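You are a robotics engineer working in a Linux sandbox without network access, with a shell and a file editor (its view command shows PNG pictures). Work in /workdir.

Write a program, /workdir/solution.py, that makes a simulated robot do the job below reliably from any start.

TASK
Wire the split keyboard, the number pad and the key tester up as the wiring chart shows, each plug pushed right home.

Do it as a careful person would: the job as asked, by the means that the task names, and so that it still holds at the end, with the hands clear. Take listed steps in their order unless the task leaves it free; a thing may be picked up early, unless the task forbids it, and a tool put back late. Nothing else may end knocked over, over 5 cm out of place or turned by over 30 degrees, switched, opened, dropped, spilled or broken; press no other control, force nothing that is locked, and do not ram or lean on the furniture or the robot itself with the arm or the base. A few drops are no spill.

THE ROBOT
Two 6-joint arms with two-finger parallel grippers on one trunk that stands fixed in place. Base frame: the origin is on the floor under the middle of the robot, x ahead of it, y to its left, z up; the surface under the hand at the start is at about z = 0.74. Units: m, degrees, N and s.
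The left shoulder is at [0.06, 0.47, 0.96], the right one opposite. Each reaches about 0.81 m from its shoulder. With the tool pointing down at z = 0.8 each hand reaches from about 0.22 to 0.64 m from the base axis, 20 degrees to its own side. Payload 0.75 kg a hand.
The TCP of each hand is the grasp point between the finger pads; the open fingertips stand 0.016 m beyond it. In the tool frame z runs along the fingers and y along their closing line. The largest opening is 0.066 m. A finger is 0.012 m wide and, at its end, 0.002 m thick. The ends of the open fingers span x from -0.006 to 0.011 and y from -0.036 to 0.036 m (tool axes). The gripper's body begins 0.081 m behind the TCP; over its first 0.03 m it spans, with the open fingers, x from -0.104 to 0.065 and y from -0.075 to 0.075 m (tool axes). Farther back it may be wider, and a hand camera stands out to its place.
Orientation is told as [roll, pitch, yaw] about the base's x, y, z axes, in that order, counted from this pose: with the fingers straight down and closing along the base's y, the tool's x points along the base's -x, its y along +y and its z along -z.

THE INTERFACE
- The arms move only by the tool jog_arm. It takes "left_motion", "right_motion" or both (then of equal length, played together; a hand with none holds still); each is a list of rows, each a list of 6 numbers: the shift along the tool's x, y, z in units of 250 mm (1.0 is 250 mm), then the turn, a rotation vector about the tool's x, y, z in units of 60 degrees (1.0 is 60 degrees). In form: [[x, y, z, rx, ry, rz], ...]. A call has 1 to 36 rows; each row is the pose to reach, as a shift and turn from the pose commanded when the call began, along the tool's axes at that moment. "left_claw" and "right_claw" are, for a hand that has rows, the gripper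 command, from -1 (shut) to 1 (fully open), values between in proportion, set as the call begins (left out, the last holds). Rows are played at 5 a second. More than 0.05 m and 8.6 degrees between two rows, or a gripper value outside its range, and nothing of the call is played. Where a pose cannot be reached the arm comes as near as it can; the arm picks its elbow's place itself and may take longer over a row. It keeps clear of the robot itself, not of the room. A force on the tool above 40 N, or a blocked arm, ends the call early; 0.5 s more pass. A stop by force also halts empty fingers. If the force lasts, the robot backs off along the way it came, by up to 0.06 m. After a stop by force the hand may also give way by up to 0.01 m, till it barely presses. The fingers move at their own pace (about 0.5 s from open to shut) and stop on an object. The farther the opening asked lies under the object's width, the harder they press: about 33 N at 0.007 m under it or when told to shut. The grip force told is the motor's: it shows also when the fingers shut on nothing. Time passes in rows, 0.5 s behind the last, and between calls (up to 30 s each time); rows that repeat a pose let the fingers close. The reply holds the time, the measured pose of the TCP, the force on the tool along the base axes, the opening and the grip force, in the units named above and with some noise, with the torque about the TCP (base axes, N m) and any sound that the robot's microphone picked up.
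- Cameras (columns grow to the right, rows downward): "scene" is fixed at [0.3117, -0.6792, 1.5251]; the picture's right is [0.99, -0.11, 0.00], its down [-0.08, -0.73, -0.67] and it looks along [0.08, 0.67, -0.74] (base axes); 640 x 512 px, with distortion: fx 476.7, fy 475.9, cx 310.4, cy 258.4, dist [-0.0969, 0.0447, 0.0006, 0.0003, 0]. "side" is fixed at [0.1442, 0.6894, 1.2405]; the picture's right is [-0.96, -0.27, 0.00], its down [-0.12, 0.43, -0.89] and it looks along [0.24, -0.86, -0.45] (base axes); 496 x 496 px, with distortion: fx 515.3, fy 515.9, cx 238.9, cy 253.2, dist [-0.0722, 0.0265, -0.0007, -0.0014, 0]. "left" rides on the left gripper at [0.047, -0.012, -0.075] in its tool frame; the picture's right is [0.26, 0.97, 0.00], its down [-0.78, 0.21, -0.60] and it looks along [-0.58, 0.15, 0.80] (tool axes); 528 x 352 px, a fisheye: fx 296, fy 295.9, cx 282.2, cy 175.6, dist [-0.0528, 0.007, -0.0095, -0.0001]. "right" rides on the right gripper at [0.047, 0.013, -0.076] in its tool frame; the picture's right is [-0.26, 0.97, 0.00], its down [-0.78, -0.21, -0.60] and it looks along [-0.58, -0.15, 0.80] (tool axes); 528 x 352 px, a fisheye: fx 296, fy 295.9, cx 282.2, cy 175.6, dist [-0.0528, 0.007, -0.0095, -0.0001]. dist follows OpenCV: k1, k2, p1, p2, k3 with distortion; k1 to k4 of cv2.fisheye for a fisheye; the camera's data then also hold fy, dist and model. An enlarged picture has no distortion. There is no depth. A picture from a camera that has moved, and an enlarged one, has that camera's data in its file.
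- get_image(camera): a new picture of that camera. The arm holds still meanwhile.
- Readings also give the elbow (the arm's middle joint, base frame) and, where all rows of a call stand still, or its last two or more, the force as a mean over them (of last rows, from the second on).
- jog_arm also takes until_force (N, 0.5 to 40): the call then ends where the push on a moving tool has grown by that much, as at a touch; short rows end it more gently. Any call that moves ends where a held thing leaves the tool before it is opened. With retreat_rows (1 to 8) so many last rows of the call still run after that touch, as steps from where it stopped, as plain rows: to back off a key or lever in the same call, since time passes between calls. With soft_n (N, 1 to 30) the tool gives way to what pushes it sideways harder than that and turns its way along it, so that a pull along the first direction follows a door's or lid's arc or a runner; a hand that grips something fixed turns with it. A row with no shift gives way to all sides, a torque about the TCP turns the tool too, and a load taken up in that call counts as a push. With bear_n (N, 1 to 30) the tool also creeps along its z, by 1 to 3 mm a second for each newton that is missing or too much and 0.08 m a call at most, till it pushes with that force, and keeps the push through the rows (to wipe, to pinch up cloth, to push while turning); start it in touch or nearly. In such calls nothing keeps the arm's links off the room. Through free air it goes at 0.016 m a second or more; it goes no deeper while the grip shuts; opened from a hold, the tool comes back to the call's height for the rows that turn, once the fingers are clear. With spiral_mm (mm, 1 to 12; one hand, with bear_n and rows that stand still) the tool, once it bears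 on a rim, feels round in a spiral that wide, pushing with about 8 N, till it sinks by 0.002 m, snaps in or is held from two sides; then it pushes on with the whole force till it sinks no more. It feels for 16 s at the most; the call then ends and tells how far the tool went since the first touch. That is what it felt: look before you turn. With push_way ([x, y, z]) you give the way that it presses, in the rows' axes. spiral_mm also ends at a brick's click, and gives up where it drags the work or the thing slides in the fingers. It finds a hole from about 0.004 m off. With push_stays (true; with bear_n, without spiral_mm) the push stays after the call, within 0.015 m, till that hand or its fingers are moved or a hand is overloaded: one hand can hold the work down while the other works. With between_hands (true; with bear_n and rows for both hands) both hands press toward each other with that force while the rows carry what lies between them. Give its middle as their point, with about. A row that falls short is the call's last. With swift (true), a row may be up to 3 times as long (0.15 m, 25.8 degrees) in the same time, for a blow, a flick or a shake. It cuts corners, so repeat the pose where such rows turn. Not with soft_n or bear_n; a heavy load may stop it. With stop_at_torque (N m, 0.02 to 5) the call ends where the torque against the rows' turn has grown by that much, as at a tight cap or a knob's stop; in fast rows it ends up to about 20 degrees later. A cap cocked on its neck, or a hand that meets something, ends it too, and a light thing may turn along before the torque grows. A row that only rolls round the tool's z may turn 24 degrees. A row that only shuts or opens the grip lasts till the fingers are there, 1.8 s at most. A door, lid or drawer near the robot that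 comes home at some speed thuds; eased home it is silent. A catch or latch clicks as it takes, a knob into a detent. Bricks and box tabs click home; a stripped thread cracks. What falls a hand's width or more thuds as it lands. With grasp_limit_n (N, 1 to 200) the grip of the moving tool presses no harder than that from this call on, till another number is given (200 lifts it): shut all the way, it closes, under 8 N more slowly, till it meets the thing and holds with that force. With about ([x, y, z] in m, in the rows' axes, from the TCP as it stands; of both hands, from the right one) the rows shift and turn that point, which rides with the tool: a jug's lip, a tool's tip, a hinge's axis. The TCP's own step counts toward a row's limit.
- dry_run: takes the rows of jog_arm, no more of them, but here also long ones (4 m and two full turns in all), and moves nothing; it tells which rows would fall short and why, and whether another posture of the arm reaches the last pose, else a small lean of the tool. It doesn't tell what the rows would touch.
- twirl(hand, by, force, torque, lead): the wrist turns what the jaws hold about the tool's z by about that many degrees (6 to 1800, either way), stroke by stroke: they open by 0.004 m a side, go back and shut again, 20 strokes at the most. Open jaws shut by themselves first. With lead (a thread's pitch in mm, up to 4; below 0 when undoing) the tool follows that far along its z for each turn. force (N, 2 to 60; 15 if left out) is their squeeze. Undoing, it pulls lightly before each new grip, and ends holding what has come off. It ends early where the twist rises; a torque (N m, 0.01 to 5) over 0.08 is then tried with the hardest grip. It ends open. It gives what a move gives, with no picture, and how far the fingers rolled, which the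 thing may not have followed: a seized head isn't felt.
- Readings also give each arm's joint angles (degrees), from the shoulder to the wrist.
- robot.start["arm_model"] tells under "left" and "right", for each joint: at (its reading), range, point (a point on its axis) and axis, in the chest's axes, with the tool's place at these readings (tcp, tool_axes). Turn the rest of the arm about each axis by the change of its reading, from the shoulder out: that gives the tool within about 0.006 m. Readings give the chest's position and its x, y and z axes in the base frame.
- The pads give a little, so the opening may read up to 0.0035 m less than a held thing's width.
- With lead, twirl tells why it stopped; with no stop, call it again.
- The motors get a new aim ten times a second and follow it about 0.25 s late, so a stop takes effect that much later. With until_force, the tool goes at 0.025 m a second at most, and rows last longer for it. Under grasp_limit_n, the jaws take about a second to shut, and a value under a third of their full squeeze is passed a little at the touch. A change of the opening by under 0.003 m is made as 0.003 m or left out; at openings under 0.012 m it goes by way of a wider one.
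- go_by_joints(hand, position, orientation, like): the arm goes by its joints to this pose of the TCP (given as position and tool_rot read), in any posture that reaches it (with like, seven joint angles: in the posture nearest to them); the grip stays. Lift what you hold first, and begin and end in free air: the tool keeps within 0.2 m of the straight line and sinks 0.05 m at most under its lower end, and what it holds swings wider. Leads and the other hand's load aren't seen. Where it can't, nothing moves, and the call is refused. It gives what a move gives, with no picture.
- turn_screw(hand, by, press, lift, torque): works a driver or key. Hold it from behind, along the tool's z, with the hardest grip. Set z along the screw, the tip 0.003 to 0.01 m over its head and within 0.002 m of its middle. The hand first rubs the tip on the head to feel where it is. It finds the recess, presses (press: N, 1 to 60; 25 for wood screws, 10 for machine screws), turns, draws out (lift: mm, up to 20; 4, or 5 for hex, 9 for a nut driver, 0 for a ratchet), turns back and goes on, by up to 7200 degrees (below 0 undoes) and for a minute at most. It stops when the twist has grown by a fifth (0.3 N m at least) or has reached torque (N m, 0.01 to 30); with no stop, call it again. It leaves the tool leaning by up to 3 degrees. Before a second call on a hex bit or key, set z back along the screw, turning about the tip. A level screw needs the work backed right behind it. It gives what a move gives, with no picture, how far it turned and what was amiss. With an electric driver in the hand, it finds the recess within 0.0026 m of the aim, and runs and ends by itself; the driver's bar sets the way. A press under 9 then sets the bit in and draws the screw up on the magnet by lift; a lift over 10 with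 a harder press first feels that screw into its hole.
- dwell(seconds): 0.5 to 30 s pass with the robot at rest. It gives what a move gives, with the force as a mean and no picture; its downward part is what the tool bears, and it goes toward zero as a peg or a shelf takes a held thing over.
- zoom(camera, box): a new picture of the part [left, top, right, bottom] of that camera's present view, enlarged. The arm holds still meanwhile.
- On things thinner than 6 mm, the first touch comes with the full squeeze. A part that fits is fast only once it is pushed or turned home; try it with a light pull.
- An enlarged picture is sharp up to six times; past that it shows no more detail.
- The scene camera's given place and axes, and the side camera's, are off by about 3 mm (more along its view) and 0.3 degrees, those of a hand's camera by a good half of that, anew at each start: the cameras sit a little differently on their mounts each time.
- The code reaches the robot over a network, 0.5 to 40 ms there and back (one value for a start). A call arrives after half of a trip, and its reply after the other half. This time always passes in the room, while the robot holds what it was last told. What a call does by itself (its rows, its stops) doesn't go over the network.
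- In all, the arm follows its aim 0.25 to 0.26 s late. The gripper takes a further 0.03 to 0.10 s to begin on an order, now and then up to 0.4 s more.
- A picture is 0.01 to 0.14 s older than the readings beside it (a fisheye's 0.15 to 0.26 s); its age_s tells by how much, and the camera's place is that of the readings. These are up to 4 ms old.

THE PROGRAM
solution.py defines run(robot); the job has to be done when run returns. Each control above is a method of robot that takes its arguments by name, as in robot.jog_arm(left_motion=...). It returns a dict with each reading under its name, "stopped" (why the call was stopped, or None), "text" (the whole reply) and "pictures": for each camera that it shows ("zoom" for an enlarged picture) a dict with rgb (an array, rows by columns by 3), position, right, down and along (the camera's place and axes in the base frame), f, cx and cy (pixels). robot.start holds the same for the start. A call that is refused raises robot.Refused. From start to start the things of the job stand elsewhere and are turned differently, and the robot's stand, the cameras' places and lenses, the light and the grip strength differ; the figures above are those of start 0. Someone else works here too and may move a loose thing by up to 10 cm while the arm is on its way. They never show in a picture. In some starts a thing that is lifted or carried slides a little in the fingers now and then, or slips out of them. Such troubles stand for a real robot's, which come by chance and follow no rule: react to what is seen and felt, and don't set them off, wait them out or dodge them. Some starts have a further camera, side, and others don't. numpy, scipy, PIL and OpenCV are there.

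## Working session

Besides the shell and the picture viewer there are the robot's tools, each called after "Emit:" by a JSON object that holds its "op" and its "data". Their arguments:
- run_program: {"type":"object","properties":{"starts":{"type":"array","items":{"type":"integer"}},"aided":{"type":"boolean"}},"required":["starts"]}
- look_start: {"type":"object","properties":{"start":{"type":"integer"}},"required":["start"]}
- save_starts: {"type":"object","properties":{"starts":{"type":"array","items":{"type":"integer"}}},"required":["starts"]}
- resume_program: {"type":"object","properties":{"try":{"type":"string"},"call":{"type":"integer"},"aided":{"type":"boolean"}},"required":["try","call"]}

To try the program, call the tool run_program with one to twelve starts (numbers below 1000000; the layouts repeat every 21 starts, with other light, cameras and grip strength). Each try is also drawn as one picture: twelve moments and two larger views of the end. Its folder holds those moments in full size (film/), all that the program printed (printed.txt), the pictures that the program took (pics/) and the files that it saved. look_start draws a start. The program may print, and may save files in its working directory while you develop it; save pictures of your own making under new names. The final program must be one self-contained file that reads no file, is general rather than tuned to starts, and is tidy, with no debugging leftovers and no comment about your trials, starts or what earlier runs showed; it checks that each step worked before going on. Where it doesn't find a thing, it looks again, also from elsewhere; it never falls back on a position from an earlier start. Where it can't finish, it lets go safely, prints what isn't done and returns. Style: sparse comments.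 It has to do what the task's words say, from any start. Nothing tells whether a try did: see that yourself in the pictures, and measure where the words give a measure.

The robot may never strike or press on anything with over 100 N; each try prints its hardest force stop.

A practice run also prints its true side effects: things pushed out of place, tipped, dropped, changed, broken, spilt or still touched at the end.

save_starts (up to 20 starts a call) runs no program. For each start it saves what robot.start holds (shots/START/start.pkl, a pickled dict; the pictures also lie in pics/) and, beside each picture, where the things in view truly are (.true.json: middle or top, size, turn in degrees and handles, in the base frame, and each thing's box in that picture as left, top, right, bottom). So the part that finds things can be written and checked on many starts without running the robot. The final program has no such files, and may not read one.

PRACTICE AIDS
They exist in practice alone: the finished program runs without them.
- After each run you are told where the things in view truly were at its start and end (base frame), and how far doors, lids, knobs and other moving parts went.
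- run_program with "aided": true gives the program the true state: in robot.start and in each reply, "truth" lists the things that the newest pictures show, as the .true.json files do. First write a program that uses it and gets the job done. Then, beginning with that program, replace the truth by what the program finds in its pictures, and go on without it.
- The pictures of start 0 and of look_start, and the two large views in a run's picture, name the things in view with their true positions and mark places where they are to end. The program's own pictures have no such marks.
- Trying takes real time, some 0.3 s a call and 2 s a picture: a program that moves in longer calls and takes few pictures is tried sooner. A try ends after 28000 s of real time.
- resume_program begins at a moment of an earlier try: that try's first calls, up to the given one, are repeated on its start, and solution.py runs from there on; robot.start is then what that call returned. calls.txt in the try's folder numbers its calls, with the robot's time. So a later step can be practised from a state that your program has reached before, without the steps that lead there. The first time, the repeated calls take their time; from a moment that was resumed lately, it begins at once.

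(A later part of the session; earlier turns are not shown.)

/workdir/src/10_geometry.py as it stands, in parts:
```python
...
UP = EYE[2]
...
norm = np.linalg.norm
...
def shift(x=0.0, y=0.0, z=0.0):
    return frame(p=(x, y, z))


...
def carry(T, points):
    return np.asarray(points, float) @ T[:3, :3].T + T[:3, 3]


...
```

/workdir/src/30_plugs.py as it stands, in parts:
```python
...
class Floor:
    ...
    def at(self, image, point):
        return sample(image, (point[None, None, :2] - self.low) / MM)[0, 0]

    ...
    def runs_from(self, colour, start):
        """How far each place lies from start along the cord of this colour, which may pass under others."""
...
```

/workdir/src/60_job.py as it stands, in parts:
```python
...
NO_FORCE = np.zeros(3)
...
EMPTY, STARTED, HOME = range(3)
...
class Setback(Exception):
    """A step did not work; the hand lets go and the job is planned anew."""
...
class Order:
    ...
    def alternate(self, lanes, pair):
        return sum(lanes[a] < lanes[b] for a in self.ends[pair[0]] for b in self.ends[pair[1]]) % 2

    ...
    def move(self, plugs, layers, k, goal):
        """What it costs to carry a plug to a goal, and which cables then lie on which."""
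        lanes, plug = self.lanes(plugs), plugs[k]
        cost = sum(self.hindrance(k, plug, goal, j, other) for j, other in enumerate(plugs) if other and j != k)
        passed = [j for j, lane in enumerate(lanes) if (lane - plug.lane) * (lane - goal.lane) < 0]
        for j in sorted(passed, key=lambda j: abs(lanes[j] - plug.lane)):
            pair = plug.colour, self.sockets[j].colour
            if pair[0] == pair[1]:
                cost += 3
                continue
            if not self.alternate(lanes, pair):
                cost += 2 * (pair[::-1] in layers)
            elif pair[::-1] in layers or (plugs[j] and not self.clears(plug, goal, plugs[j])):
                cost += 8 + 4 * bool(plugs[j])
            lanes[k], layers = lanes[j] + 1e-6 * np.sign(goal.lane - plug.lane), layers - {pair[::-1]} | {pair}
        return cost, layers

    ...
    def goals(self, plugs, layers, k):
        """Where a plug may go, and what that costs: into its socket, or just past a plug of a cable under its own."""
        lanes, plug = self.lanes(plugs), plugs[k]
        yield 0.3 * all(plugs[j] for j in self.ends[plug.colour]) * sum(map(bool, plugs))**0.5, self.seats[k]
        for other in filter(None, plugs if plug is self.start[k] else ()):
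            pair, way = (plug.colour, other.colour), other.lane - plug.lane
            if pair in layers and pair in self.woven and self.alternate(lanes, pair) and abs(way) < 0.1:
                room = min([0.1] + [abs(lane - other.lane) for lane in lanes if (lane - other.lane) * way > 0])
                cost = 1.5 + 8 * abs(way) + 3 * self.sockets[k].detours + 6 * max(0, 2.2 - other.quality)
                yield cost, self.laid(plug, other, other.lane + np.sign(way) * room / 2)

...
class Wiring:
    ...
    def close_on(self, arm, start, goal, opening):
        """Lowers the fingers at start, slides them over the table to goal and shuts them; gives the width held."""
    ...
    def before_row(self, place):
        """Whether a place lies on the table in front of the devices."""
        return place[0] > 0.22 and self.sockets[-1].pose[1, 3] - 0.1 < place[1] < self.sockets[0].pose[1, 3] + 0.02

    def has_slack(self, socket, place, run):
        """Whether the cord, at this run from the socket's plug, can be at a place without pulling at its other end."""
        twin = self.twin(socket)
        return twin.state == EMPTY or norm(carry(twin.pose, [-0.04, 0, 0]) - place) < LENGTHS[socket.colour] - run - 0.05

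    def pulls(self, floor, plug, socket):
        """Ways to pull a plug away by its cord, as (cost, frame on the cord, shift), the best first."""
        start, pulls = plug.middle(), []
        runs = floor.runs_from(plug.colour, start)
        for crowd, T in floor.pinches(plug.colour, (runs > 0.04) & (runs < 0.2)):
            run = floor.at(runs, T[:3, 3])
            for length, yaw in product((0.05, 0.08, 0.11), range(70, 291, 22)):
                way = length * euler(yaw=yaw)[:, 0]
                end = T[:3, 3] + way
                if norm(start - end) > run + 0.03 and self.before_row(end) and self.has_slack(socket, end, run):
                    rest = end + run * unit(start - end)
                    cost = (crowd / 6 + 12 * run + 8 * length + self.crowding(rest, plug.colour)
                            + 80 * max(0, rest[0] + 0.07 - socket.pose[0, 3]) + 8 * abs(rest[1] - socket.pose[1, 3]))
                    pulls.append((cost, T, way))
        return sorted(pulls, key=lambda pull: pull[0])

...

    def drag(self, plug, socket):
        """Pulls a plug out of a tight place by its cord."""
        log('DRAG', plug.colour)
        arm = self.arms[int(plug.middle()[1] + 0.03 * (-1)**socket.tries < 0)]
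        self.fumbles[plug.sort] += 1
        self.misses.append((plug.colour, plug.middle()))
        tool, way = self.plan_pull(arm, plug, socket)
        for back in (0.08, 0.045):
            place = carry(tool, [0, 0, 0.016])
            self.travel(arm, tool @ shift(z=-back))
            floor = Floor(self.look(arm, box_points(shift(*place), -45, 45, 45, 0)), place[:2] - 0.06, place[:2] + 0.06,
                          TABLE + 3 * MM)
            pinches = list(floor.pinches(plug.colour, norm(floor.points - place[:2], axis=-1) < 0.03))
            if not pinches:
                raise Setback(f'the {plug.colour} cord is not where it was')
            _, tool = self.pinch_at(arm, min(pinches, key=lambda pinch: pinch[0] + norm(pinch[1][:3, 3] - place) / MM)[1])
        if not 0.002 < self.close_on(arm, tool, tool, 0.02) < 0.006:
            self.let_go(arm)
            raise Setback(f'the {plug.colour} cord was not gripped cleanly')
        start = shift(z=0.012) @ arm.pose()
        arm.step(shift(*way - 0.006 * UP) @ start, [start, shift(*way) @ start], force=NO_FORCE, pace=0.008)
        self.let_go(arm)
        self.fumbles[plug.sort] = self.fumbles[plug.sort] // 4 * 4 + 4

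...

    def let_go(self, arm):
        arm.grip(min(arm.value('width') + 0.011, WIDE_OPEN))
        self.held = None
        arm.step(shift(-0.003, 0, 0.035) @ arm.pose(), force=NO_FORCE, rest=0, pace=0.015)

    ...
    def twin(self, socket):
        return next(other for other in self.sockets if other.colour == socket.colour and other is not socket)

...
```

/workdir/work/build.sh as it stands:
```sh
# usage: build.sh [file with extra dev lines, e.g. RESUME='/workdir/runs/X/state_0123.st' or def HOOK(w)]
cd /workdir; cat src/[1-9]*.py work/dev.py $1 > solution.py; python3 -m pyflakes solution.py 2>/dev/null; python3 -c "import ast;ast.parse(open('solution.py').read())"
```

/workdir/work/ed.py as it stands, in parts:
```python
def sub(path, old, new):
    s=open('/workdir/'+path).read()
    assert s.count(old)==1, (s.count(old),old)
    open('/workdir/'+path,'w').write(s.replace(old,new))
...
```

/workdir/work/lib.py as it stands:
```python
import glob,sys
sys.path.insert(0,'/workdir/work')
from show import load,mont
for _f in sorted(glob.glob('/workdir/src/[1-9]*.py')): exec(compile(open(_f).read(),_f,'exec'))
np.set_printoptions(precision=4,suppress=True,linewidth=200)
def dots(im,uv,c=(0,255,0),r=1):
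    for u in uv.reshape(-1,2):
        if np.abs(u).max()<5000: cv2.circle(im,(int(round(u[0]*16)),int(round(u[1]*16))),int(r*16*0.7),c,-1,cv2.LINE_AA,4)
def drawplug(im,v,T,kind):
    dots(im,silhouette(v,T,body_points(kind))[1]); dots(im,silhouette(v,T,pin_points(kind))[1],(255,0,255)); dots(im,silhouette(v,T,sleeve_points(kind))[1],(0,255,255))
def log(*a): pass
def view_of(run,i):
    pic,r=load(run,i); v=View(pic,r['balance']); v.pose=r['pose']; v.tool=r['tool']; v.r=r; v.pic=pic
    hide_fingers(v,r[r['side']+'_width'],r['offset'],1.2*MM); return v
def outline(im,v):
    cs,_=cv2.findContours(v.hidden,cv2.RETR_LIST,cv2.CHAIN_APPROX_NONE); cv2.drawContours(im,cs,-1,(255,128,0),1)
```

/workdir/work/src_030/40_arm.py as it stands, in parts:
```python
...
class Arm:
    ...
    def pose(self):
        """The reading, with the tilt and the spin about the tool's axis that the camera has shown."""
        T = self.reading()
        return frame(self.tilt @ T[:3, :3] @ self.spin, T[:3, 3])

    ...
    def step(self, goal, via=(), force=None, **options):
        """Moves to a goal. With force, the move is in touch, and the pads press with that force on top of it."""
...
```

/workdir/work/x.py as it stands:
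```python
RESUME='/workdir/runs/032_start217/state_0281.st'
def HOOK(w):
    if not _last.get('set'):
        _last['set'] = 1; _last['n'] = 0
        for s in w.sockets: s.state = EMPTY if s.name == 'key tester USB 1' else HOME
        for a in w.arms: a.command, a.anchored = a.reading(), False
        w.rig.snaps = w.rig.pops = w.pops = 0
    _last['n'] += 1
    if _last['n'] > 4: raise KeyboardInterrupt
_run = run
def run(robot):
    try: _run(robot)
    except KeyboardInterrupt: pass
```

```bash
cd /workdir; cat src/40_arm.py src/50_rig.py
```

```text
JOINTS = [0, 1, 3, 4, 5, 6]
STIFFNESS = np.degrees([1.35, 5.0, 4.0, 1.15, 2.35, 1.0])  # N m a radian
PAD = np.array([2.5, 0, 11.0]) * MM
PAD_GIVE = 1.1 * MM
WIDE_OPEN = 0.066


def tool_axes(pitch=0.0, yaw=0.0):
    return euler(0, pitch, yaw) @ FINGERS_DOWN


class Arm:
    """One arm. A joint lags its command by sag + or - friction; both are learnt from free moves and fed forward."""

    def __init__(self, rig, side):
        self.rig, self.side = rig, side
        self.sign = 1 if side == 'left' else -1
        model, chest = rig.reply['arm_model'][side], np.array(rig.reply['chest position'])
        self.q0 = np.radians(model['at'])[JOINTS]
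        self.limits = np.radians(model['range'])[JOINTS]
        self.pivots = np.array(model['point'])[JOINTS] + chest
        self.axes = unit(np.array(model['axis'])[JOINTS])
        self.home = frame(Rotation.from_matrix(np.array(model['tool_axes']).T).as_matrix(), model['tcp'] + chest)
        self.command, self.aim, self.anchored = self.reading(), self.q0.copy(), False
        self.lag = np.radians([[0, 0.2], [-1.0, 0.7], [-0.6, 0.35], [0, 0.25], [0, 0.2], [0, 0.35]])
        self.doubt = np.array([np.diag(np.radians([0.6, 0.2])**2)] * 6)
        self.tilt, self.spin, self.high_error, self.finger_offset = EYE, EYE, np.zeros(3), 0.0
        self.wide = View(rig.reply['pictures'][side])
        self.camera = inv(self.reading()) @ self.wide.pose
        table = np.insert(patch(300, 440, -60, 60, 4) * MM + [0, self.pose()[1, 3]], 2, TABLE, 1)
        white = np.median(sample(self.wide.rgb, self.wide.pixels(table)[None])[0], axis=0) + 1
        self.balance = np.clip(white.mean() / white, 0.75, 1.3)

    def value(self, name):
        return self.rig.reply[f'{self.side}_{name}']

    def reading(self):
        return frame(euler(*self.value('tool_rot')) @ FINGERS_DOWN, self.value('position'))

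    def pose(self):
        """The reading, with the tilt and the spin about the tool's axis that the camera has shown."""
        T = self.reading()
        return frame(self.tilt @ T[:3, :3] @ self.spin, T[:3, 3])

    def as_read(self, T):
        return frame(self.tilt.T @ T[:3, :3] @ self.spin.T, T[:3, 3])

    def correct(self, turn):
        """Takes in that the hand is truly turned by this much more, about the base's axes."""
        R = turned(turn) @ self.pose()[:3, :3]
        self.spin = self.spin @ turned(UP * turn[2] / R[2, 2])
        self.tilt = R @ (self.reading()[:3, :3] @ self.spin).T

    def forward(self, q):
        T, axes, pivots = np.eye(4), [], []
        for axis, pivot, angle in zip(self.axes, self.pivots, q - self.q0):
            axes.append(T[:3, :3] @ axis)
            pivots.append(carry(T, pivot))
            R = turned(axis * angle)
            T = T @ frame(R, pivot - R @ pivot)
        T = T @ self.home
        return T, np.vstack([np.cross(axes, T[:3, 3] - pivots).T, np.transpose(axes)])

    def solve(self, T, q):
        q = q.copy()
        for _ in range(40):
            here, J = self.forward(q)
            miss = np.r_[T[:3, 3] - here[:3, 3], cv2.Rodrigues(T[:3, :3] @ here[:3, :3].T)[0].ravel()]
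            if np.abs(miss).max() < 2e-5:
                break
            step = np.linalg.solve(J.T @ J + 1e-5 * np.eye(6), J.T @ miss)
            q += step * min(1, 0.3 / np.abs(step).max())
            q[2] = max(q[2], 0.1)
        return q

    def joints(self):
        return self.solve(self.reading(), np.radians(self.value('joint angles'))[JOINTS])

    def strain(self, goal, least_room=2.5):
        """How near a goal is to a stretched elbow, a straight wrist or a joint's end; infinite where it is out of reach."""
        T = self.as_read(goal)
        q = self.solve(T, self.q0)
        _, _, elbow, forearm, wrist, _ = np.degrees(q)
        room = np.degrees(np.minimum(q - self.limits[:, 0], self.limits[:, 1] - q)).min()
        if norm(gap(self.forward(q)[0], T)) > 1e-3 or room < least_room or elbow < 18 or wrist < 8 or abs(forearm) > 100:
            return np.inf
        return (max(0, 42 - elbow) / 12)**2 + (max(0, 26 - wrist) / 8)**2 + (max(0, 8 - room) / 3)**2

    def play(self, poses, claw=None, rest=3, pace=0.04):
        """Runs the command through these poses and lets the arm come to rest; False if it ended early."""
        path = [self.command]
        for T in poses:
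            start, step = path[-1], gap(path[-1], T)
            count = int(max(norm(step[:3]) / pace, np.degrees(norm(step[3:])) / 7)) + 1
            path += [stepped(start, step * (k + 1) / count) for k in range(count)]
        path = path[1:] + path[-1:] * rest
        grip = {} if claw is None else {self.side + '_claw': float(np.clip(2 * claw / WIDE_OPEN - 1, -1, 1))}
        for k in range(0, len(path), 36):
            part = path[k:k + 36]
            rows = [(gap(self.command, T) / np.repeat([0.25, np.pi / 3], 3)).tolist() for T in part]
            reply = self.rig.call('jog_arm', **{self.side + '_motion': rows}, **grip)
            short = re.search(r'out of reach.*?row (\d+)', reply['text'])
            self.command = self.reading() if reply['stopped'] else part[int(short[1]) - 1 if short else -1]
            if reply['stopped'] or short:
                self.anchored = False
                return False
        return True

    def grip(self, opening):
        self.play([self.command], claw=opening, rest=2)

    def learn(self, before, way):
        q = self.joints()
        lead, moved = self.aim - q, q - before
        travel = norm(moved[:3])
        if np.abs(lead - self.lag[:, 0] - way * self.lag[:, 1]).max() > np.radians(2.5):
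            self.anchored = False
            return
        for j in range(6):
            self.doubt[j] += np.diag(np.radians([0.05, 0.015])**2 + (travel * np.array([0.02, 0.002]))**2)
            h = np.array([1.0, way[j]])
            surprise = lead[j] - h @ self.lag[j]
            if way[j] and (moved[j] * way[j] > np.radians(0.08) or surprise * way[j] > 0):
                gain = self.doubt[j] @ h / (h @ self.doubt[j] @ h + np.radians(0.1)**2)
                self.lag[j] += gain * np.clip(surprise, -0.02, 0.02)
                self.doubt[j] -= np.outer(gain, h @ self.doubt[j])
        self.lag[:, 1] = np.clip(self.lag[:, 1], np.radians(0.08), np.radians(2))

    def step(self, goal, via=(), force=None, **options):
        """Moves to a goal. With force, the move is in touch, and the pads press with that force on top of it."""
        q = start = self.joints()
        path = []
        for T in via:
            q = self.solve(self.as_read(T), q)
            path.append(self.forward(q + self.lag[:, 0])[0])
        end = self.solve(self.as_read(goal), q)
        way = np.sign(end - q) * (np.abs(end - q) > np.radians([0.05, 0.05, 0.05, 0.15, 0.15, 0.15]))
        self.aim = end + self.lag[:, 0] + way * self.lag[:, 1]
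        if force is not None:
            T, J = self.forward(end)
            self.aim += J.T @ np.r_[force, np.cross(T[:3, :3] @ PAD, force)] / STIFFNESS
        done = self.play(path + [self.forward(self.aim)[0]], **options)
        if done and force is None and not via and norm(end - start) < 0.5:
            self.learn(start, way)
        return done

    def nudge(self, point, goal, learn=True):
        """Brings a point of the tool to a goal with the three big joints, while the wrist stays as it is."""
        q = self.joints()
        T, J = self.forward(q)
        here = carry(self.pose(), point)
        need = np.linalg.solve(J[:3, :3] + np.cross(J[3:, :3].T, here - T[:3, 3]).T, goal - here)
        way = np.r_[np.sign(need) * (np.abs(need) > np.radians(0.025)), 0, 0, 0]
        self.aim = q + np.r_[need, 0, 0, 0] + self.lag[:, 0] + way * self.lag[:, 1]
        done = self.play([self.forward(self.aim)[0]])
        if done and learn:
            self.learn(q, way)
        return done

    def anchor(self, goal):
        """Goes to a pose in free air by the joints, after which the command is known outright."""
        try:
            self.rig.call('go_by_joints', hand=self.side, position=goal[:3, 3].tolist(),
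                          orientation=angles(goal[:3, :3] @ FINGERS_DOWN).tolist(),
                          like=np.insert(np.degrees(self.solve(goal, self.q0)), 2, 0).tolist())
        except self.rig.robot.Refused:
            return
        self.command, self.anchored = goal, not self.rig.reply['stopped']


# Corners of a finger's inner face in the tool frame (x, z), its thickness there and how far it leans out, in mm.
FINGER = np.array([[-3, 16.5, 2.5, 0], [8.5, 16.5, 2.5, 0], [-9, -20, 24, 3.3], [20, -20, 24, 3.3],
                   [-16, -62, 42, 9], [30, -62, 42, 9]])
HAND = np.array([[x, y, z] for x, z, half in ((-104, -81, 75), (65, -81, 75), (62, -66, 35), (80, -110, 75))
                 for y in (-half, 0, half)]) * MM


def finger_points(side, opening, offset=0.0, margin=0.0):
    x, z, thickness, lean = FINGER.T * MM
    inner = np.c_[x, offset + side * (opening / 2 - margin + lean), z]
    cloud = np.vstack([inner, inner + np.outer(side * (thickness + 2 * margin), EYE[1])])
    return (cloud[:, None] + cloud[None]).reshape(-1, 3) / 2


def hand_points(opening):
    return np.vstack([HAND, finger_points(-1, opening), finger_points(1, opening)])


def in_fingers(tool, opening, points, outer=False):
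    """Which points lie between the fingers or at their tips; with outer, also those under their backs."""
    x, y, z = carry(inv(tool), points).T / MM
    fore, aft = FINGER[::2].T, FINGER[1::2].T
    low, high, thickness = (np.interp(-z, -fore[1], part) for part in (fore[0], aft[0], fore[2]))
    return (x > low - 2) & (x < high + 2) & (z < 24) & (np.abs(y) < opening / 2 / MM + (thickness + 1 if outer else 3))


def hide_fingers(view, opening, offset, margin):
    view.hidden[:] = 0
    for side in (-1, 1):
        view.hide(view.pixels(finger_points(side, opening, offset, margin), view.tool))


def box_points(T, back, front, half_width, half_height):
    return carry(T, (CORNERS * [(front - back) / 2, half_width, half_height] + [(back + front) / 2, 0, 0]) * MM)


class Rig:
    """The robot with its two arms and their cameras."""

    def __init__(self, robot):
        self.robot, self.reply, self.snaps, self.pops = robot, dict(robot.start), 0, 0
        self.arms = [Arm(self, side) for side in ('left', 'right')]

    def call(self, name, **arguments):
        reply = getattr(self.robot, name)(**arguments)
        self.reply = {**self.reply, 'stopped': None, **reply}
        heard = ' '.join(line for line in reply['text'].splitlines() if line.startswith('heard'))
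        self.snaps += 'snap' in heard or 'click' in heard
        self.pops += 'pop' in heard
        return reply

    def look(self, arm, points):
        """The hand camera's picture, enlarged to these points."""
        uv = arm.wide.lens(carry(inv(arm.pose() @ arm.camera), points))
        half = int(np.clip(np.ptp(uv, axis=0).max() / 2 + 6, 44, min(arm.wide.size) / 2 - 1))
        middle = np.clip((uv.min(0) + uv.max(0)) / 2, half, arm.wide.size - half).astype(int)
        box = np.r_[middle - half, middle + half].tolist()
        picture = self.call('zoom', camera=arm.side, box=box)['pictures']['zoom']
        view = View(picture, arm.balance)
        view.tool, view.pose = arm.pose(), arm.pose() @ arm.camera
        hide_fingers(view, arm.value('width'), arm.finger_offset, 1.2 * MM)
        log('pic', keep(picture, view, self, arm))
        return view
```

```bash
cd /workdir/work; cat ed.py; sed -i 's/cost += 2 \* (pair\[::-1\] in layers)/cost += 5 * (pair[::-1] in layers)/' ../src/60_job.py; python3 t_ord.py "[0]" "[0,1,2,3,4,5,7,11,13,16,19,20]" 2>&1 | cut -c1-260
```

```text
def sub(path, old, new):
    s=open('/workdir/'+path).read()
    assert s.count(old)==1, (s.count(old),old)
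    open('/workdir/'+path,'w').write(s.replace(old,new))
def between(path, a, b, new):
    s=open('/workdir/'+path).read()
    i=s.index(a); j=s.index(b,i+1) if b else len(s)
    open('/workdir/'+path,'w').write(s[:i]+new+s[j:])
J='src/60_job.py'
L0 r0 y>r woven ry |   plan 13.0 303 yc rT ya rR ba bc gm gs | 161 61 -17 202 103 -217 -298 -390 / 245 165 124 82 -16 -123 -197 -275
L1 r0 r>y woven ry |   plan 10.2 290 ba bc gm gs yc rR>66 ya rR rT | 396 308 176 354 255 9 -178 -278 / 348 266 223 183 82 -17 -92 -169
L2 r0 y>r b>g woven ry bg |   plan 4.5 117 rT yc ya>-89 rR ya gs gm ba bc | 228 130 13 172 72 -180 -117 -211 / 287 210 168 126 34 -77 -152 -244
L3 r0 y>r woven ry |   plan 11.0 258 rT ya>-76 rR ya bc ba yc gm gs | 167 68 -15 122 22 -209 -251 -344 / 247 169 127 86 -20 -119 -193 -274
L4 r0 r>y b>y woven ry |   plan 5.3 81 rT rR>73 rR ya bc ba yc gm gs | 219 144 40 167 74 -139 -237 -336 / 303 212 171 129 42 -66 -141 -235
L5 r0 g>b woven bg |   plan 7.8 244 rT rR ya yc ba gm>-74 bc gm gs | 283 187 -45 121 30 -239 -193 -295 / 260 180 138 95 4 -106 -181 -269
L7 r0 y>r b>y b>r woven ry br by |   plan 7.5 390 rT ba>109 yc ya>-88 rR ya ba bc gm gs | 221 126 127 173 69 -54 -252 -357 / 300 223 180 139 45 -54 -129 -205
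L7 r0 y>r b>y b>r woven ry br by |   plan 7.1 390 rT ba>-101 yc ya>-88 rR ya ba bc gm gs | 223 128 129 175 71 -53 -249 -354 / 301 225 183 141 46 -51 -126 -201
L11 r0 y>b woven by |   plan 6.1 210 rT rR yc ya>-77 ba ya bc gm gs | 298 203 112 162 65 -76 -234 -335 / 303 230 188 146 57 -68 -143 -239
L13 r0 y>r g>b woven ry |   plan 4.2 83 rT ya>-55 rR ya yc ba bc gm gs | 284 183 59 197 100 -108 -170 -236 / 339 260 218 176 87 -7 -81 -162
L16 r0 y>r b>g woven ry bg |   plan 6.5 345 rT yc ya>-108 rR ya ba bc gm gs | 165 63 -35 135 20 -225 -190 -290 / 256 175 132 90 -10 -105 -180 -266
L19 r0 y>r woven ry |   plan 3.8 92 gm gs bc yc rR ba ya rT | 251 159 82 209 116 -99 -150 -251 / 251 164 121 79 -20 -127 -202 -270
L20 r0 g>b r>y woven ry |   plan 10.4 175 yc ya rT rR ba gm bc gs | 162 68 -78 120 19 -274 -157 -251 / 243 161 119 77 -17 -121 -197 -281
```

```bash
cd /workdir; ls runs | tail -70 | tr '\n' ' '; ls runs/030_start210 runs/030_start210/film | head -40; ls shots | head -30 | tr '\n' ' '
```

```text
021_start29 021_start30 022_start22 023_start22 023_start24 023_start27 023_start30 024_start27 024_start31 024_start32 024_start33 024_start34 024_start35 024_start36 024_start37 025_start101 025_start102 025_start103 025_start104 025_start105 025_start106 025_start107 025_start108 026_start109 026_start110 026_start111 026_start112 026_start113 026_start114 026_start115 026_start116 026_start117 026_start118 026_start119 026_start120 027_start10 027_start13 027_start15 027_start3 027_start9 028_start0 028_start1 028_start10 028_start15 029_start131 029_start132 029_start137 030_start200 030_start201 030_start202 030_start203 030_start204 030_start205 030_start206 030_start207 030_start208 030_start209 030_start210 030_start211 031_start212 031_start213 031_start214 031_start215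 031_start216 031_start217 031_start218 031_start219 031_start220 032_start217 033_start217 runs/030_start210:
calls.txt
film
film.png
pics
printed.txt
solution.py

runs/030_start210/film:
00_0s.png
01_42s.png
02_64s.png
03_100s.png
04_124s.png
05_174s.png
06_219s.png
07_308s.png
08_384s.png
09_529s.png
10_619s.png
11_707s.png
0 1 10 11 12 13 14 15 16 17 18 19 2 20 21 22 23 24 25 26 27 28 29 3 30 31 32 33 34 35 
```

```bash
cd /workdir/work; cat > e.py <<'EOF'
from ed import *
sub(J,"cost += 5 * (pair[::-1] in layers)","cost += 4 * (pair[::-1] in layers)")
sub(J,"self.alternate(lanes, pair) and abs(way) < 0.1:","self.alternate(lanes, pair) and abs(way) < 0.16:")
sub(J,"""        runs = floor.runs_from(plug.colour, start)
""","""        runs, twin = floor.runs_from(plug.colour, start), self.twin(socket)
        root = carry(twin.pose, [-0.04, 0, 0])
        tether = floor.runs_from(plug.colour, root) + (twin.state == EMPTY)
""")
sub(J,"""            run = floor.at(runs, T[:3, 3])
""","""            run, leash = floor.at(runs, T[:3, 3]), floor.at(tether, T[:3, 3])
""")
sub(J,"""                if norm(start - end) > run + 0.03 and self.before_row(end) and self.has_slack(socket, end, run):
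""","""                slack = self.has_slack(socket, end, run) and norm(end - root) < leash
                if slack and norm(start - end) > run + 0.03 and self.before_row(end):
""")
sub(J,"""        if not 0.002 < self.close_on(arm, tool, tool, 0.02) < 0.006:
            self.let_go(arm)
            raise Setback(f'the {plug.colour} cord was not gripped cleanly')
        start = shift(z=0.012) @ arm.pose()
        arm.step(shift(*way - 0.006 * UP) @ start, [start, shift(*way) @ start], force=NO_FORCE, pace=0.008)
        self.let_go(arm)
""","""        if not self.pinch(arm, tool):
            self.let_go(arm)
            raise Setback(f'the {plug.colour} cord was not gripped cleanly')
        start = shift(z=0.012) @ arm.pose()
        arm.step(shift(*way - 0.006 * UP) @ start, [start, shift(*way) @ start], force=NO_FORCE, pace=0.008)
        # The cord may have bowed up over the hand, so that goes back the way it came before it rises.
        self.let_go(arm, 0.02)
        arm.step(shift(*-0.7 * way + 0.02 * UP) @ arm.pose(), force=NO_FORCE, rest=0, pace=0.015)
""")
sub(J,"""    def drag(self, plug, socket):
""","""    def pinch(self, arm, tool):
        \"\"\"Shuts the fingers ever lower, as a cord may lie well above the table; tells whether they hold just that.\"\"\"
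        for up in (0.016, 0.008, 0):
            held = self.close_on(arm, shift(z=up) @ tool, shift(z=up) @ tool, 0.02)
            if held > 0.002:
                return held < 0.006
        return False

    def drag(self, plug, socket):
""")
sub(J,"""    def let_go(self, arm):
""","""    def let_go(self, arm, height=0.035):
""")
sub(J,"arm.step(shift(-0.003, 0, 0.035) @ arm.pose(), force=NO_FORCE, rest=0, pace=0.015)","arm.step(shift(-0.003, 0, height) @ arm.pose(), force=NO_FORCE, rest=0, pace=0.015)")
EOF
python3 e.py; python3 t_ord.py "[0]" "[0,1,2,3,4,5,7,11,13,16,19,20]" 2>&1 | cut -c1-260; sh build.sh work/x.py
```

```text
L0 r0 y>r woven ry |   plan 12.0 277 yc rT ya rR ba bc gm gs | 161 61 -17 202 103 -217 -298 -390 / 245 165 124 82 -16 -123 -197 -275
L1 r0 r>y woven ry |   plan 10.2 333 ba bc gm gs yc rR>66 ya rR rT | 396 308 176 354 255 9 -178 -278 / 348 266 223 183 82 -17 -92 -169
L2 r0 b>g y>r woven ry bg |   plan 4.5 117 rT yc ya>-89 rR ya gs gm ba bc | 228 130 13 172 72 -180 -117 -211 / 287 210 168 126 34 -77 -152 -244
L3 r0 y>r woven ry |   plan 11.0 292 rT ya>-76 rR ya bc ba yc gm gs | 167 68 -15 122 22 -209 -251 -344 / 247 169 127 86 -20 -119 -193 -274
L4 r0 r>y b>y woven ry |   plan 5.3 81 rT rR>73 rR ya bc ba yc gm gs | 219 144 40 167 74 -139 -237 -336 / 303 212 171 129 42 -66 -141 -235
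L5 r0 g>b woven bg |   plan 5.4 239 ya yc gm>172 bc gm ba gs rT rR | 283 187 -45 121 30 -239 -193 -295 / 260 180 138 95 4 -106 -181 -269
L7 r0 b>r b>y y>r woven ry br by |   plan 7.5 405 rT ba>109 yc ya>-88 rR ya ba bc gm gs | 221 126 127 173 69 -54 -252 -357 / 300 223 180 139 45 -54 -129 -205
L7 r0 b>r b>y y>r woven ry br by |   plan 7.1 405 rT ba>-101 yc ya>-88 rR ya ba bc gm gs | 223 128 129 175 71 -53 -249 -354 / 301 225 183 141 46 -51 -126 -201
L11 r0 y>b woven by |   plan 6.1 283 rT rR yc ya>-77 ba ya bc gm gs | 298 203 112 162 65 -76 -234 -335 / 303 230 188 146 57 -68 -143 -239
L13 r0 g>b y>r woven ry |   plan 4.2 83 rT ya>-55 rR ya yc ba bc gm gs | 284 183 59 197 100 -108 -170 -236 / 339 260 218 176 87 -7 -81 -162
L16 r0 b>g y>r woven ry bg |   plan 6.5 346 rT yc ya>-108 rR ya ba bc gm gs | 165 63 -35 135 20 -225 -190 -290 / 256 175 132 90 -10 -105 -180 -266
L19 r0 y>r woven ry |   plan 3.8 92 gm gs bc yc rR ba ya rT | 251 159 82 209 116 -99 -150 -251 / 251 164 121 79 -20 -127 -202 -270
L20 r0 r>y g>b woven ry |   plan 9.4 190 yc ya rT rR ba gm bc gs | 162 68 -78 120 19 -274 -157 -251 / 243 161 119 77 -17 -121 -197 -281
```

```bash
cd /workdir/work; sed -i 's/and abs(way) < 0.16:/and abs(way) < 0.1:/' ../src/60_job.py; python3 t_ord.py "[0]" "[0,5,20]" 2>&1 | cut -c1-260; sh build.sh work/x.py
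```

```text
L0 r0 y>r woven ry |   plan 12.0 250 yc rT ya rR ba bc gm gs | 161 61 -17 202 103 -217 -298 -390 / 245 165 124 82 -16 -123 -197 -275
L5 r0 g>b woven bg |   plan 7.8 244 rT rR ya yc ba gm>-74 bc gm gs | 283 187 -45 121 30 -239 -193 -295 / 260 180 138 95 4 -106 -181 -269
L20 r0 r>y g>b woven ry |   plan 9.4 163 yc ya rT rR ba gm bc gs | 162 68 -78 120 19 -274 -157 -251 / 243 161 119 77 -17 -121 -197 -281
```

Emit:
{"op": "resume_program", "data": {"try": "031_start217", "call": 494, "aided": true}}

```text
start 217: the program ran to its end; ended at 803 s after 155 calls; force stops 0; side effects: none; picture: runs/034_start217/film.png
truly, at the start (base frame, m): red cable middle [0.309, 0.142, 0.743]; red plug middle [0.38, 0.223, 0.745], turned -70.0 degrees; red plug middle [0.414, 0.129, 0.745], turned -70.0 degrees; yellow cable middle [0.303, 0.136, 0.744]; yellow plug middle [0.42, 0.175, 0.744], turned -90.0 degrees; yellow plug middle [0.368, 0.067, 0.744], turned -97.0 degrees; blue cable middle [0.273, -0.01, 0.743]; blue plug middle [0.339, 0.116, 0.745], turned -69.0 degrees; blue plug middle [0.402, -0.056, 0.744], turned -66.0 degrees; green cable middle [0.298, -0.256, 0.743]; green plug middle [0.407, -0.25, 0.745], turned -114.0 degrees; green plug middle [0.366, -0.341, 0.745], turned -114.0 degrees; main keyboard half middle [0.537, -0.105, 0.761], turned -93.0 degrees; power pack middle [0.522, 0.294, 0.773], turned -93.0 degrees; key tester middle [0.548, 0.175, 0.767], turned -90.0 degrees; number pad middle [0.535, 0.041, 0.761], turned -96.0 degrees
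truly, at the end (base frame, m): red cable middle [0.376, 0.233, 0.756]; red plug middle [0.485, 0.292, 0.768], turned -85.0 degrees; red plug middle [0.447, 0.215, 0.768], turned -85.0 degrees; yellow cable middle [0.351, 0.163, 0.75]; yellow plug middle [0.449, 0.134, 0.768], turned -97.0 degrees; yellow plug middle [0.411, 0.116, 0.744], turned -81.0 degrees; blue cable middle [0.333, 0.041, 0.745]; blue plug middle [0.333, 0.206, 0.745], turned -64.0 degrees; blue plug middle [0.485, -0.071, 0.755], turned -90.0 degrees; green cable middle [0.392, -0.182, 0.747]; green plug middle [0.488, -0.145, 0.755], turned -90.0 degrees; green plug middle [0.489, -0.222, 0.755], turned -90.0 degrees; second keyboard half middle [0.549, -0.262, 0.761], turned -90.0 degrees; main keyboard half middle [0.549, -0.106, 0.761], turned -90.0 degrees; number pad middle [0.549, 0.039, 0.761], turned -90.0 degrees; power pack middle [0.549, 0.293, 0.773], turned -90.0 degrees
```

```bash
cd /workdir; python3 work/sum.py 034; grep -n -E "DRAG|pull|grip|SETBACK|heard|order|plan|ROUND" runs/034_start217/log.txt | cut -c1-200
```

```text
== 034_start217
10 key tester USB 1 (495,223|0) 1.72 left 0 inf DRAG(b) g1.9
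25 key tester USB 1 (418,191|1) 1.60 left -16 0.0 land+12/892 roll2/12 !!the blue plug lies under a cable
41 key tester USB 1 (415,188|3) 1.63 left -20 0.0 DRAG(b) g2.9 <pop@44> c1.1 c1.0 c1.0 c0.6 c-0.0 c0.2 c0.2
1:ROUND 3 call 281
15:  order b>y r>y woven  [299.3 223.5 223.1 139. 44.8 -54.5 -129.6 -205.1] seen r>y458 b>y442 r>y461 b>y442
16:  plan 1.4 1 ba
18:DRAG blue
21:  pull [394.2 184.1 743. ] 48.686497834770144 [-102. -41.2 0. ]
25:  grip 1.9 30.8
26:ROUND 1 call 325
39:  order b>y r>b r>y woven  [299.3 223.5 191. 139. 44.8 -54.5 -129.6 -205.1] seen r>b389 r>y406 b>y389 b>y380 r>y409
40:  plan 1.8 1 ba
54:SETBACK the blue plug lies under a cable
55:ROUND 2 call 361
68:  order b>y r>b r>y woven by [299.3 224.2 138.7 139.7 44.8 -54.5 -129.6 -205.1] seen r>b388 r>y405 b>y386 b>y383 r>y407
69:  plan 3.7 1 ba
71:DRAG blue
73:  pull [342.7 171.1 743. ] 27.302623899227346 [-110. 0. 0.]
77:  grip 2.9 31.2
78:   [399 jog_arm t=761.5] heard: pop
79:ROUND 3 call 402
109:ROUND 4 call 436
```

View /workdir/runs/034_start217/film.png

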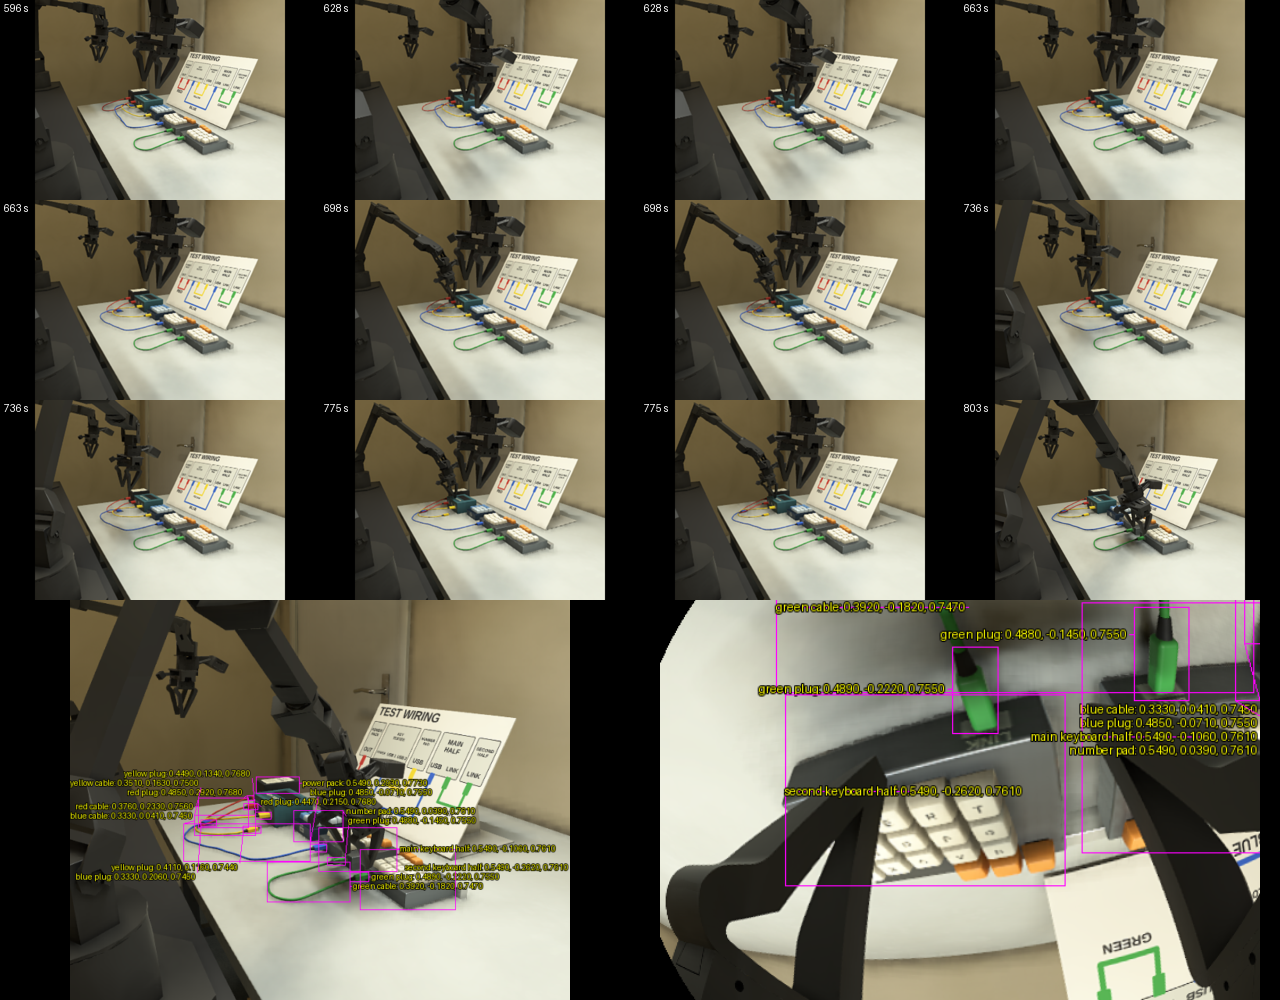

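```bash
cd /workdir/work; sed -i "s/_last\['n'\] > 4/_last['n'] > 25/" x.py; sh build.sh work/x.py
```

```text
(no output)
```

Emit:
{"op": "resume_program", "data": {"try": "031_start217", "call": 494, "aided": true}}

```text
start 217: the program ran to its end; ended at 1174 s after 504 calls; force stops 0; side effects: none; picture: runs/035_start217/film.png
truly, at the start (base frame, m): red cable middle [0.309, 0.142, 0.743]; red plug middle [0.38, 0.223, 0.745], turned -70.0 degrees; red plug middle [0.414, 0.129, 0.745], turned -70.0 degrees; yellow cable middle [0.303, 0.136, 0.744]; yellow plug middle [0.42, 0.175, 0.744], turned -90.0 degrees; yellow plug middle [0.368, 0.067, 0.744], turned -97.0 degrees; blue cable middle [0.273, -0.01, 0.743]; blue plug middle [0.339, 0.116, 0.745], turned -69.0 degrees; blue plug middle [0.402, -0.056, 0.744], turned -66.0 degrees; green cable middle [0.298, -0.256, 0.743]; green plug middle [0.407, -0.25, 0.745], turned -114.0 degrees; green plug middle [0.366, -0.341, 0.745], turned -114.0 degrees; main keyboard half middle [0.537, -0.105, 0.761], turned -93.0 degrees; power pack middle [0.522, 0.294, 0.773], turned -93.0 degrees; key tester middle [0.548, 0.175, 0.767], turned -90.0 degrees; number pad middle [0.535, 0.041, 0.761], turned -96.0 degrees
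truly, at the end (base frame, m): red cable middle [0.428, 0.22, 0.763]; red plug middle [0.486, 0.293, 0.768], turned -90.0 degrees; red plug middle [0.475, 0.228, 0.768], turned -84.0 degrees; yellow cable middle [0.404, 0.123, 0.751]; yellow plug middle [0.483, 0.144, 0.768], turned -85.0 degrees; yellow plug middle [0.485, 0.039, 0.755], turned -90.0 degrees; blue cable middle [0.388, 0.052, 0.749]; blue plug middle [0.479, 0.187, 0.768], turned -86.0 degrees; blue plug middle [0.485, -0.071, 0.755], turned -90.0 degrees; green cable middle [0.392, -0.182, 0.747]; green plug middle [0.488, -0.145, 0.755], turned -90.0 degrees; green plug middle [0.489, -0.222, 0.755], turned -90.0 degrees; power pack middle [0.549, 0.293, 0.773], turned -90.0 degrees; second keyboard half middle [0.549, -0.262, 0.761], turned -90.0 degrees; key tester middle [0.542, 0.193, 0.767], turned -84.0 degrees; main keyboard half middle [0.549, -0.106, 0.761], turned -90.0 degrees
```

```bash
cd /workdir; python3 work/sum.py 035; cat runs/035_start217/printed.txt; grep -n -E "DRAG|pull|SETBACK|heard|square|ROUND" runs/035_start217/log.txt | cut -c1-160 | head -70
```

```text
== 035_start217
11 key tester USB 1 (497,227|2) 1.79 left 0 inf DRAG(b) g1.9
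26 key tester USB 1 (418,193|4) 1.62 left -16 0.0 land-24/732 !!the blue plug lies under a cable
41 key tester USB 1 (416,189|6) 1.61 left -20 0.0 DRAG(b) g2.9 <pop@44> c1.1 c0.1 c0.9 c0.7 c1.7 c-0.0 c0.2 c0.2
57 again key tester USB 2 2.807489968005528 g15.0 e0 P11(miss [13.4, 2.6, -0.3]) c0.6 c0.6
63 again key tester USB 2 1.0033987747404116 g15.0 e0 P11(miss [15.6, 5.7, 0.1]) c0.5 c0.5
69 again key tester USB 2 0.9695095029930332 g15.0 e0 P11(miss [14.7, 4.1, 1.2]) c0.6 c0.6
75 again key tester USB 2 1.077858037300049 g15.0 e0 P30(miss [10.3, 0.7, -0.0]) c0.4 c0.4
84 number pad USB (425,123|6) 2.67 left -20 0.0 g11.8 e4 P18 c-0.1
98 key tester USB 1 (388,187|37) 2.09 left -20 0.0 land-6/887 g15.0 MISS MISS MISS e7 P18 c0.3 c1.1 c1.1 c1.4 c1.4 c0.2 c0.7 c0.7 c-0.1 c-0.1 c0.2 c-0.8
148 again power pack OUT 1.226044876280199 g9.9 e7 P30(miss [9.0, -0.8, -0.3]) c0.1
153 again key tester POWER 1.40654713308803 g9.9 e7 P11(miss [18.0, 7.3, 0.2]) c0.2 c0.1 c0.3 c0.3 c0.7 c0.7 c-0.1 c-0.0 c0.2 c0.2
1:ROUND 3 call 281
19:DRAG blue
22:  pull [386.4 173.2 743. ] 58.870753404849665 [-102. -41.2 0. ]
27:ROUND 1 call 327
53:SETBACK the blue plug lies under a cable
54:ROUND 2 call 361
70:DRAG blue
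72:  pull [343.7 169.1 743. ] 29.9876463099178 [-110. 0. 0.]
77:   [399 jog_arm t=762.4] heard: pop
78:ROUND 3 call 402
106:ROUND 4 call 433
125:ROUND 5 call 456
145:ROUND 6 call 476
164:ROUND 7 call 496
189:ROUND 8 call 522
238:   [562 jog_arm t=939.5] heard: snap
244:ROUND 9 call 569
380:   [671 jog_arm t=1044.2] heard: snap
386:ROUND 10 call 677
413:ROUND 11 call 710
436:ROUND 12 call 736
453:ROUND 13 call 755
```

```bash
cd /workdir/work; sh build.sh
```

```text
(no output)
```

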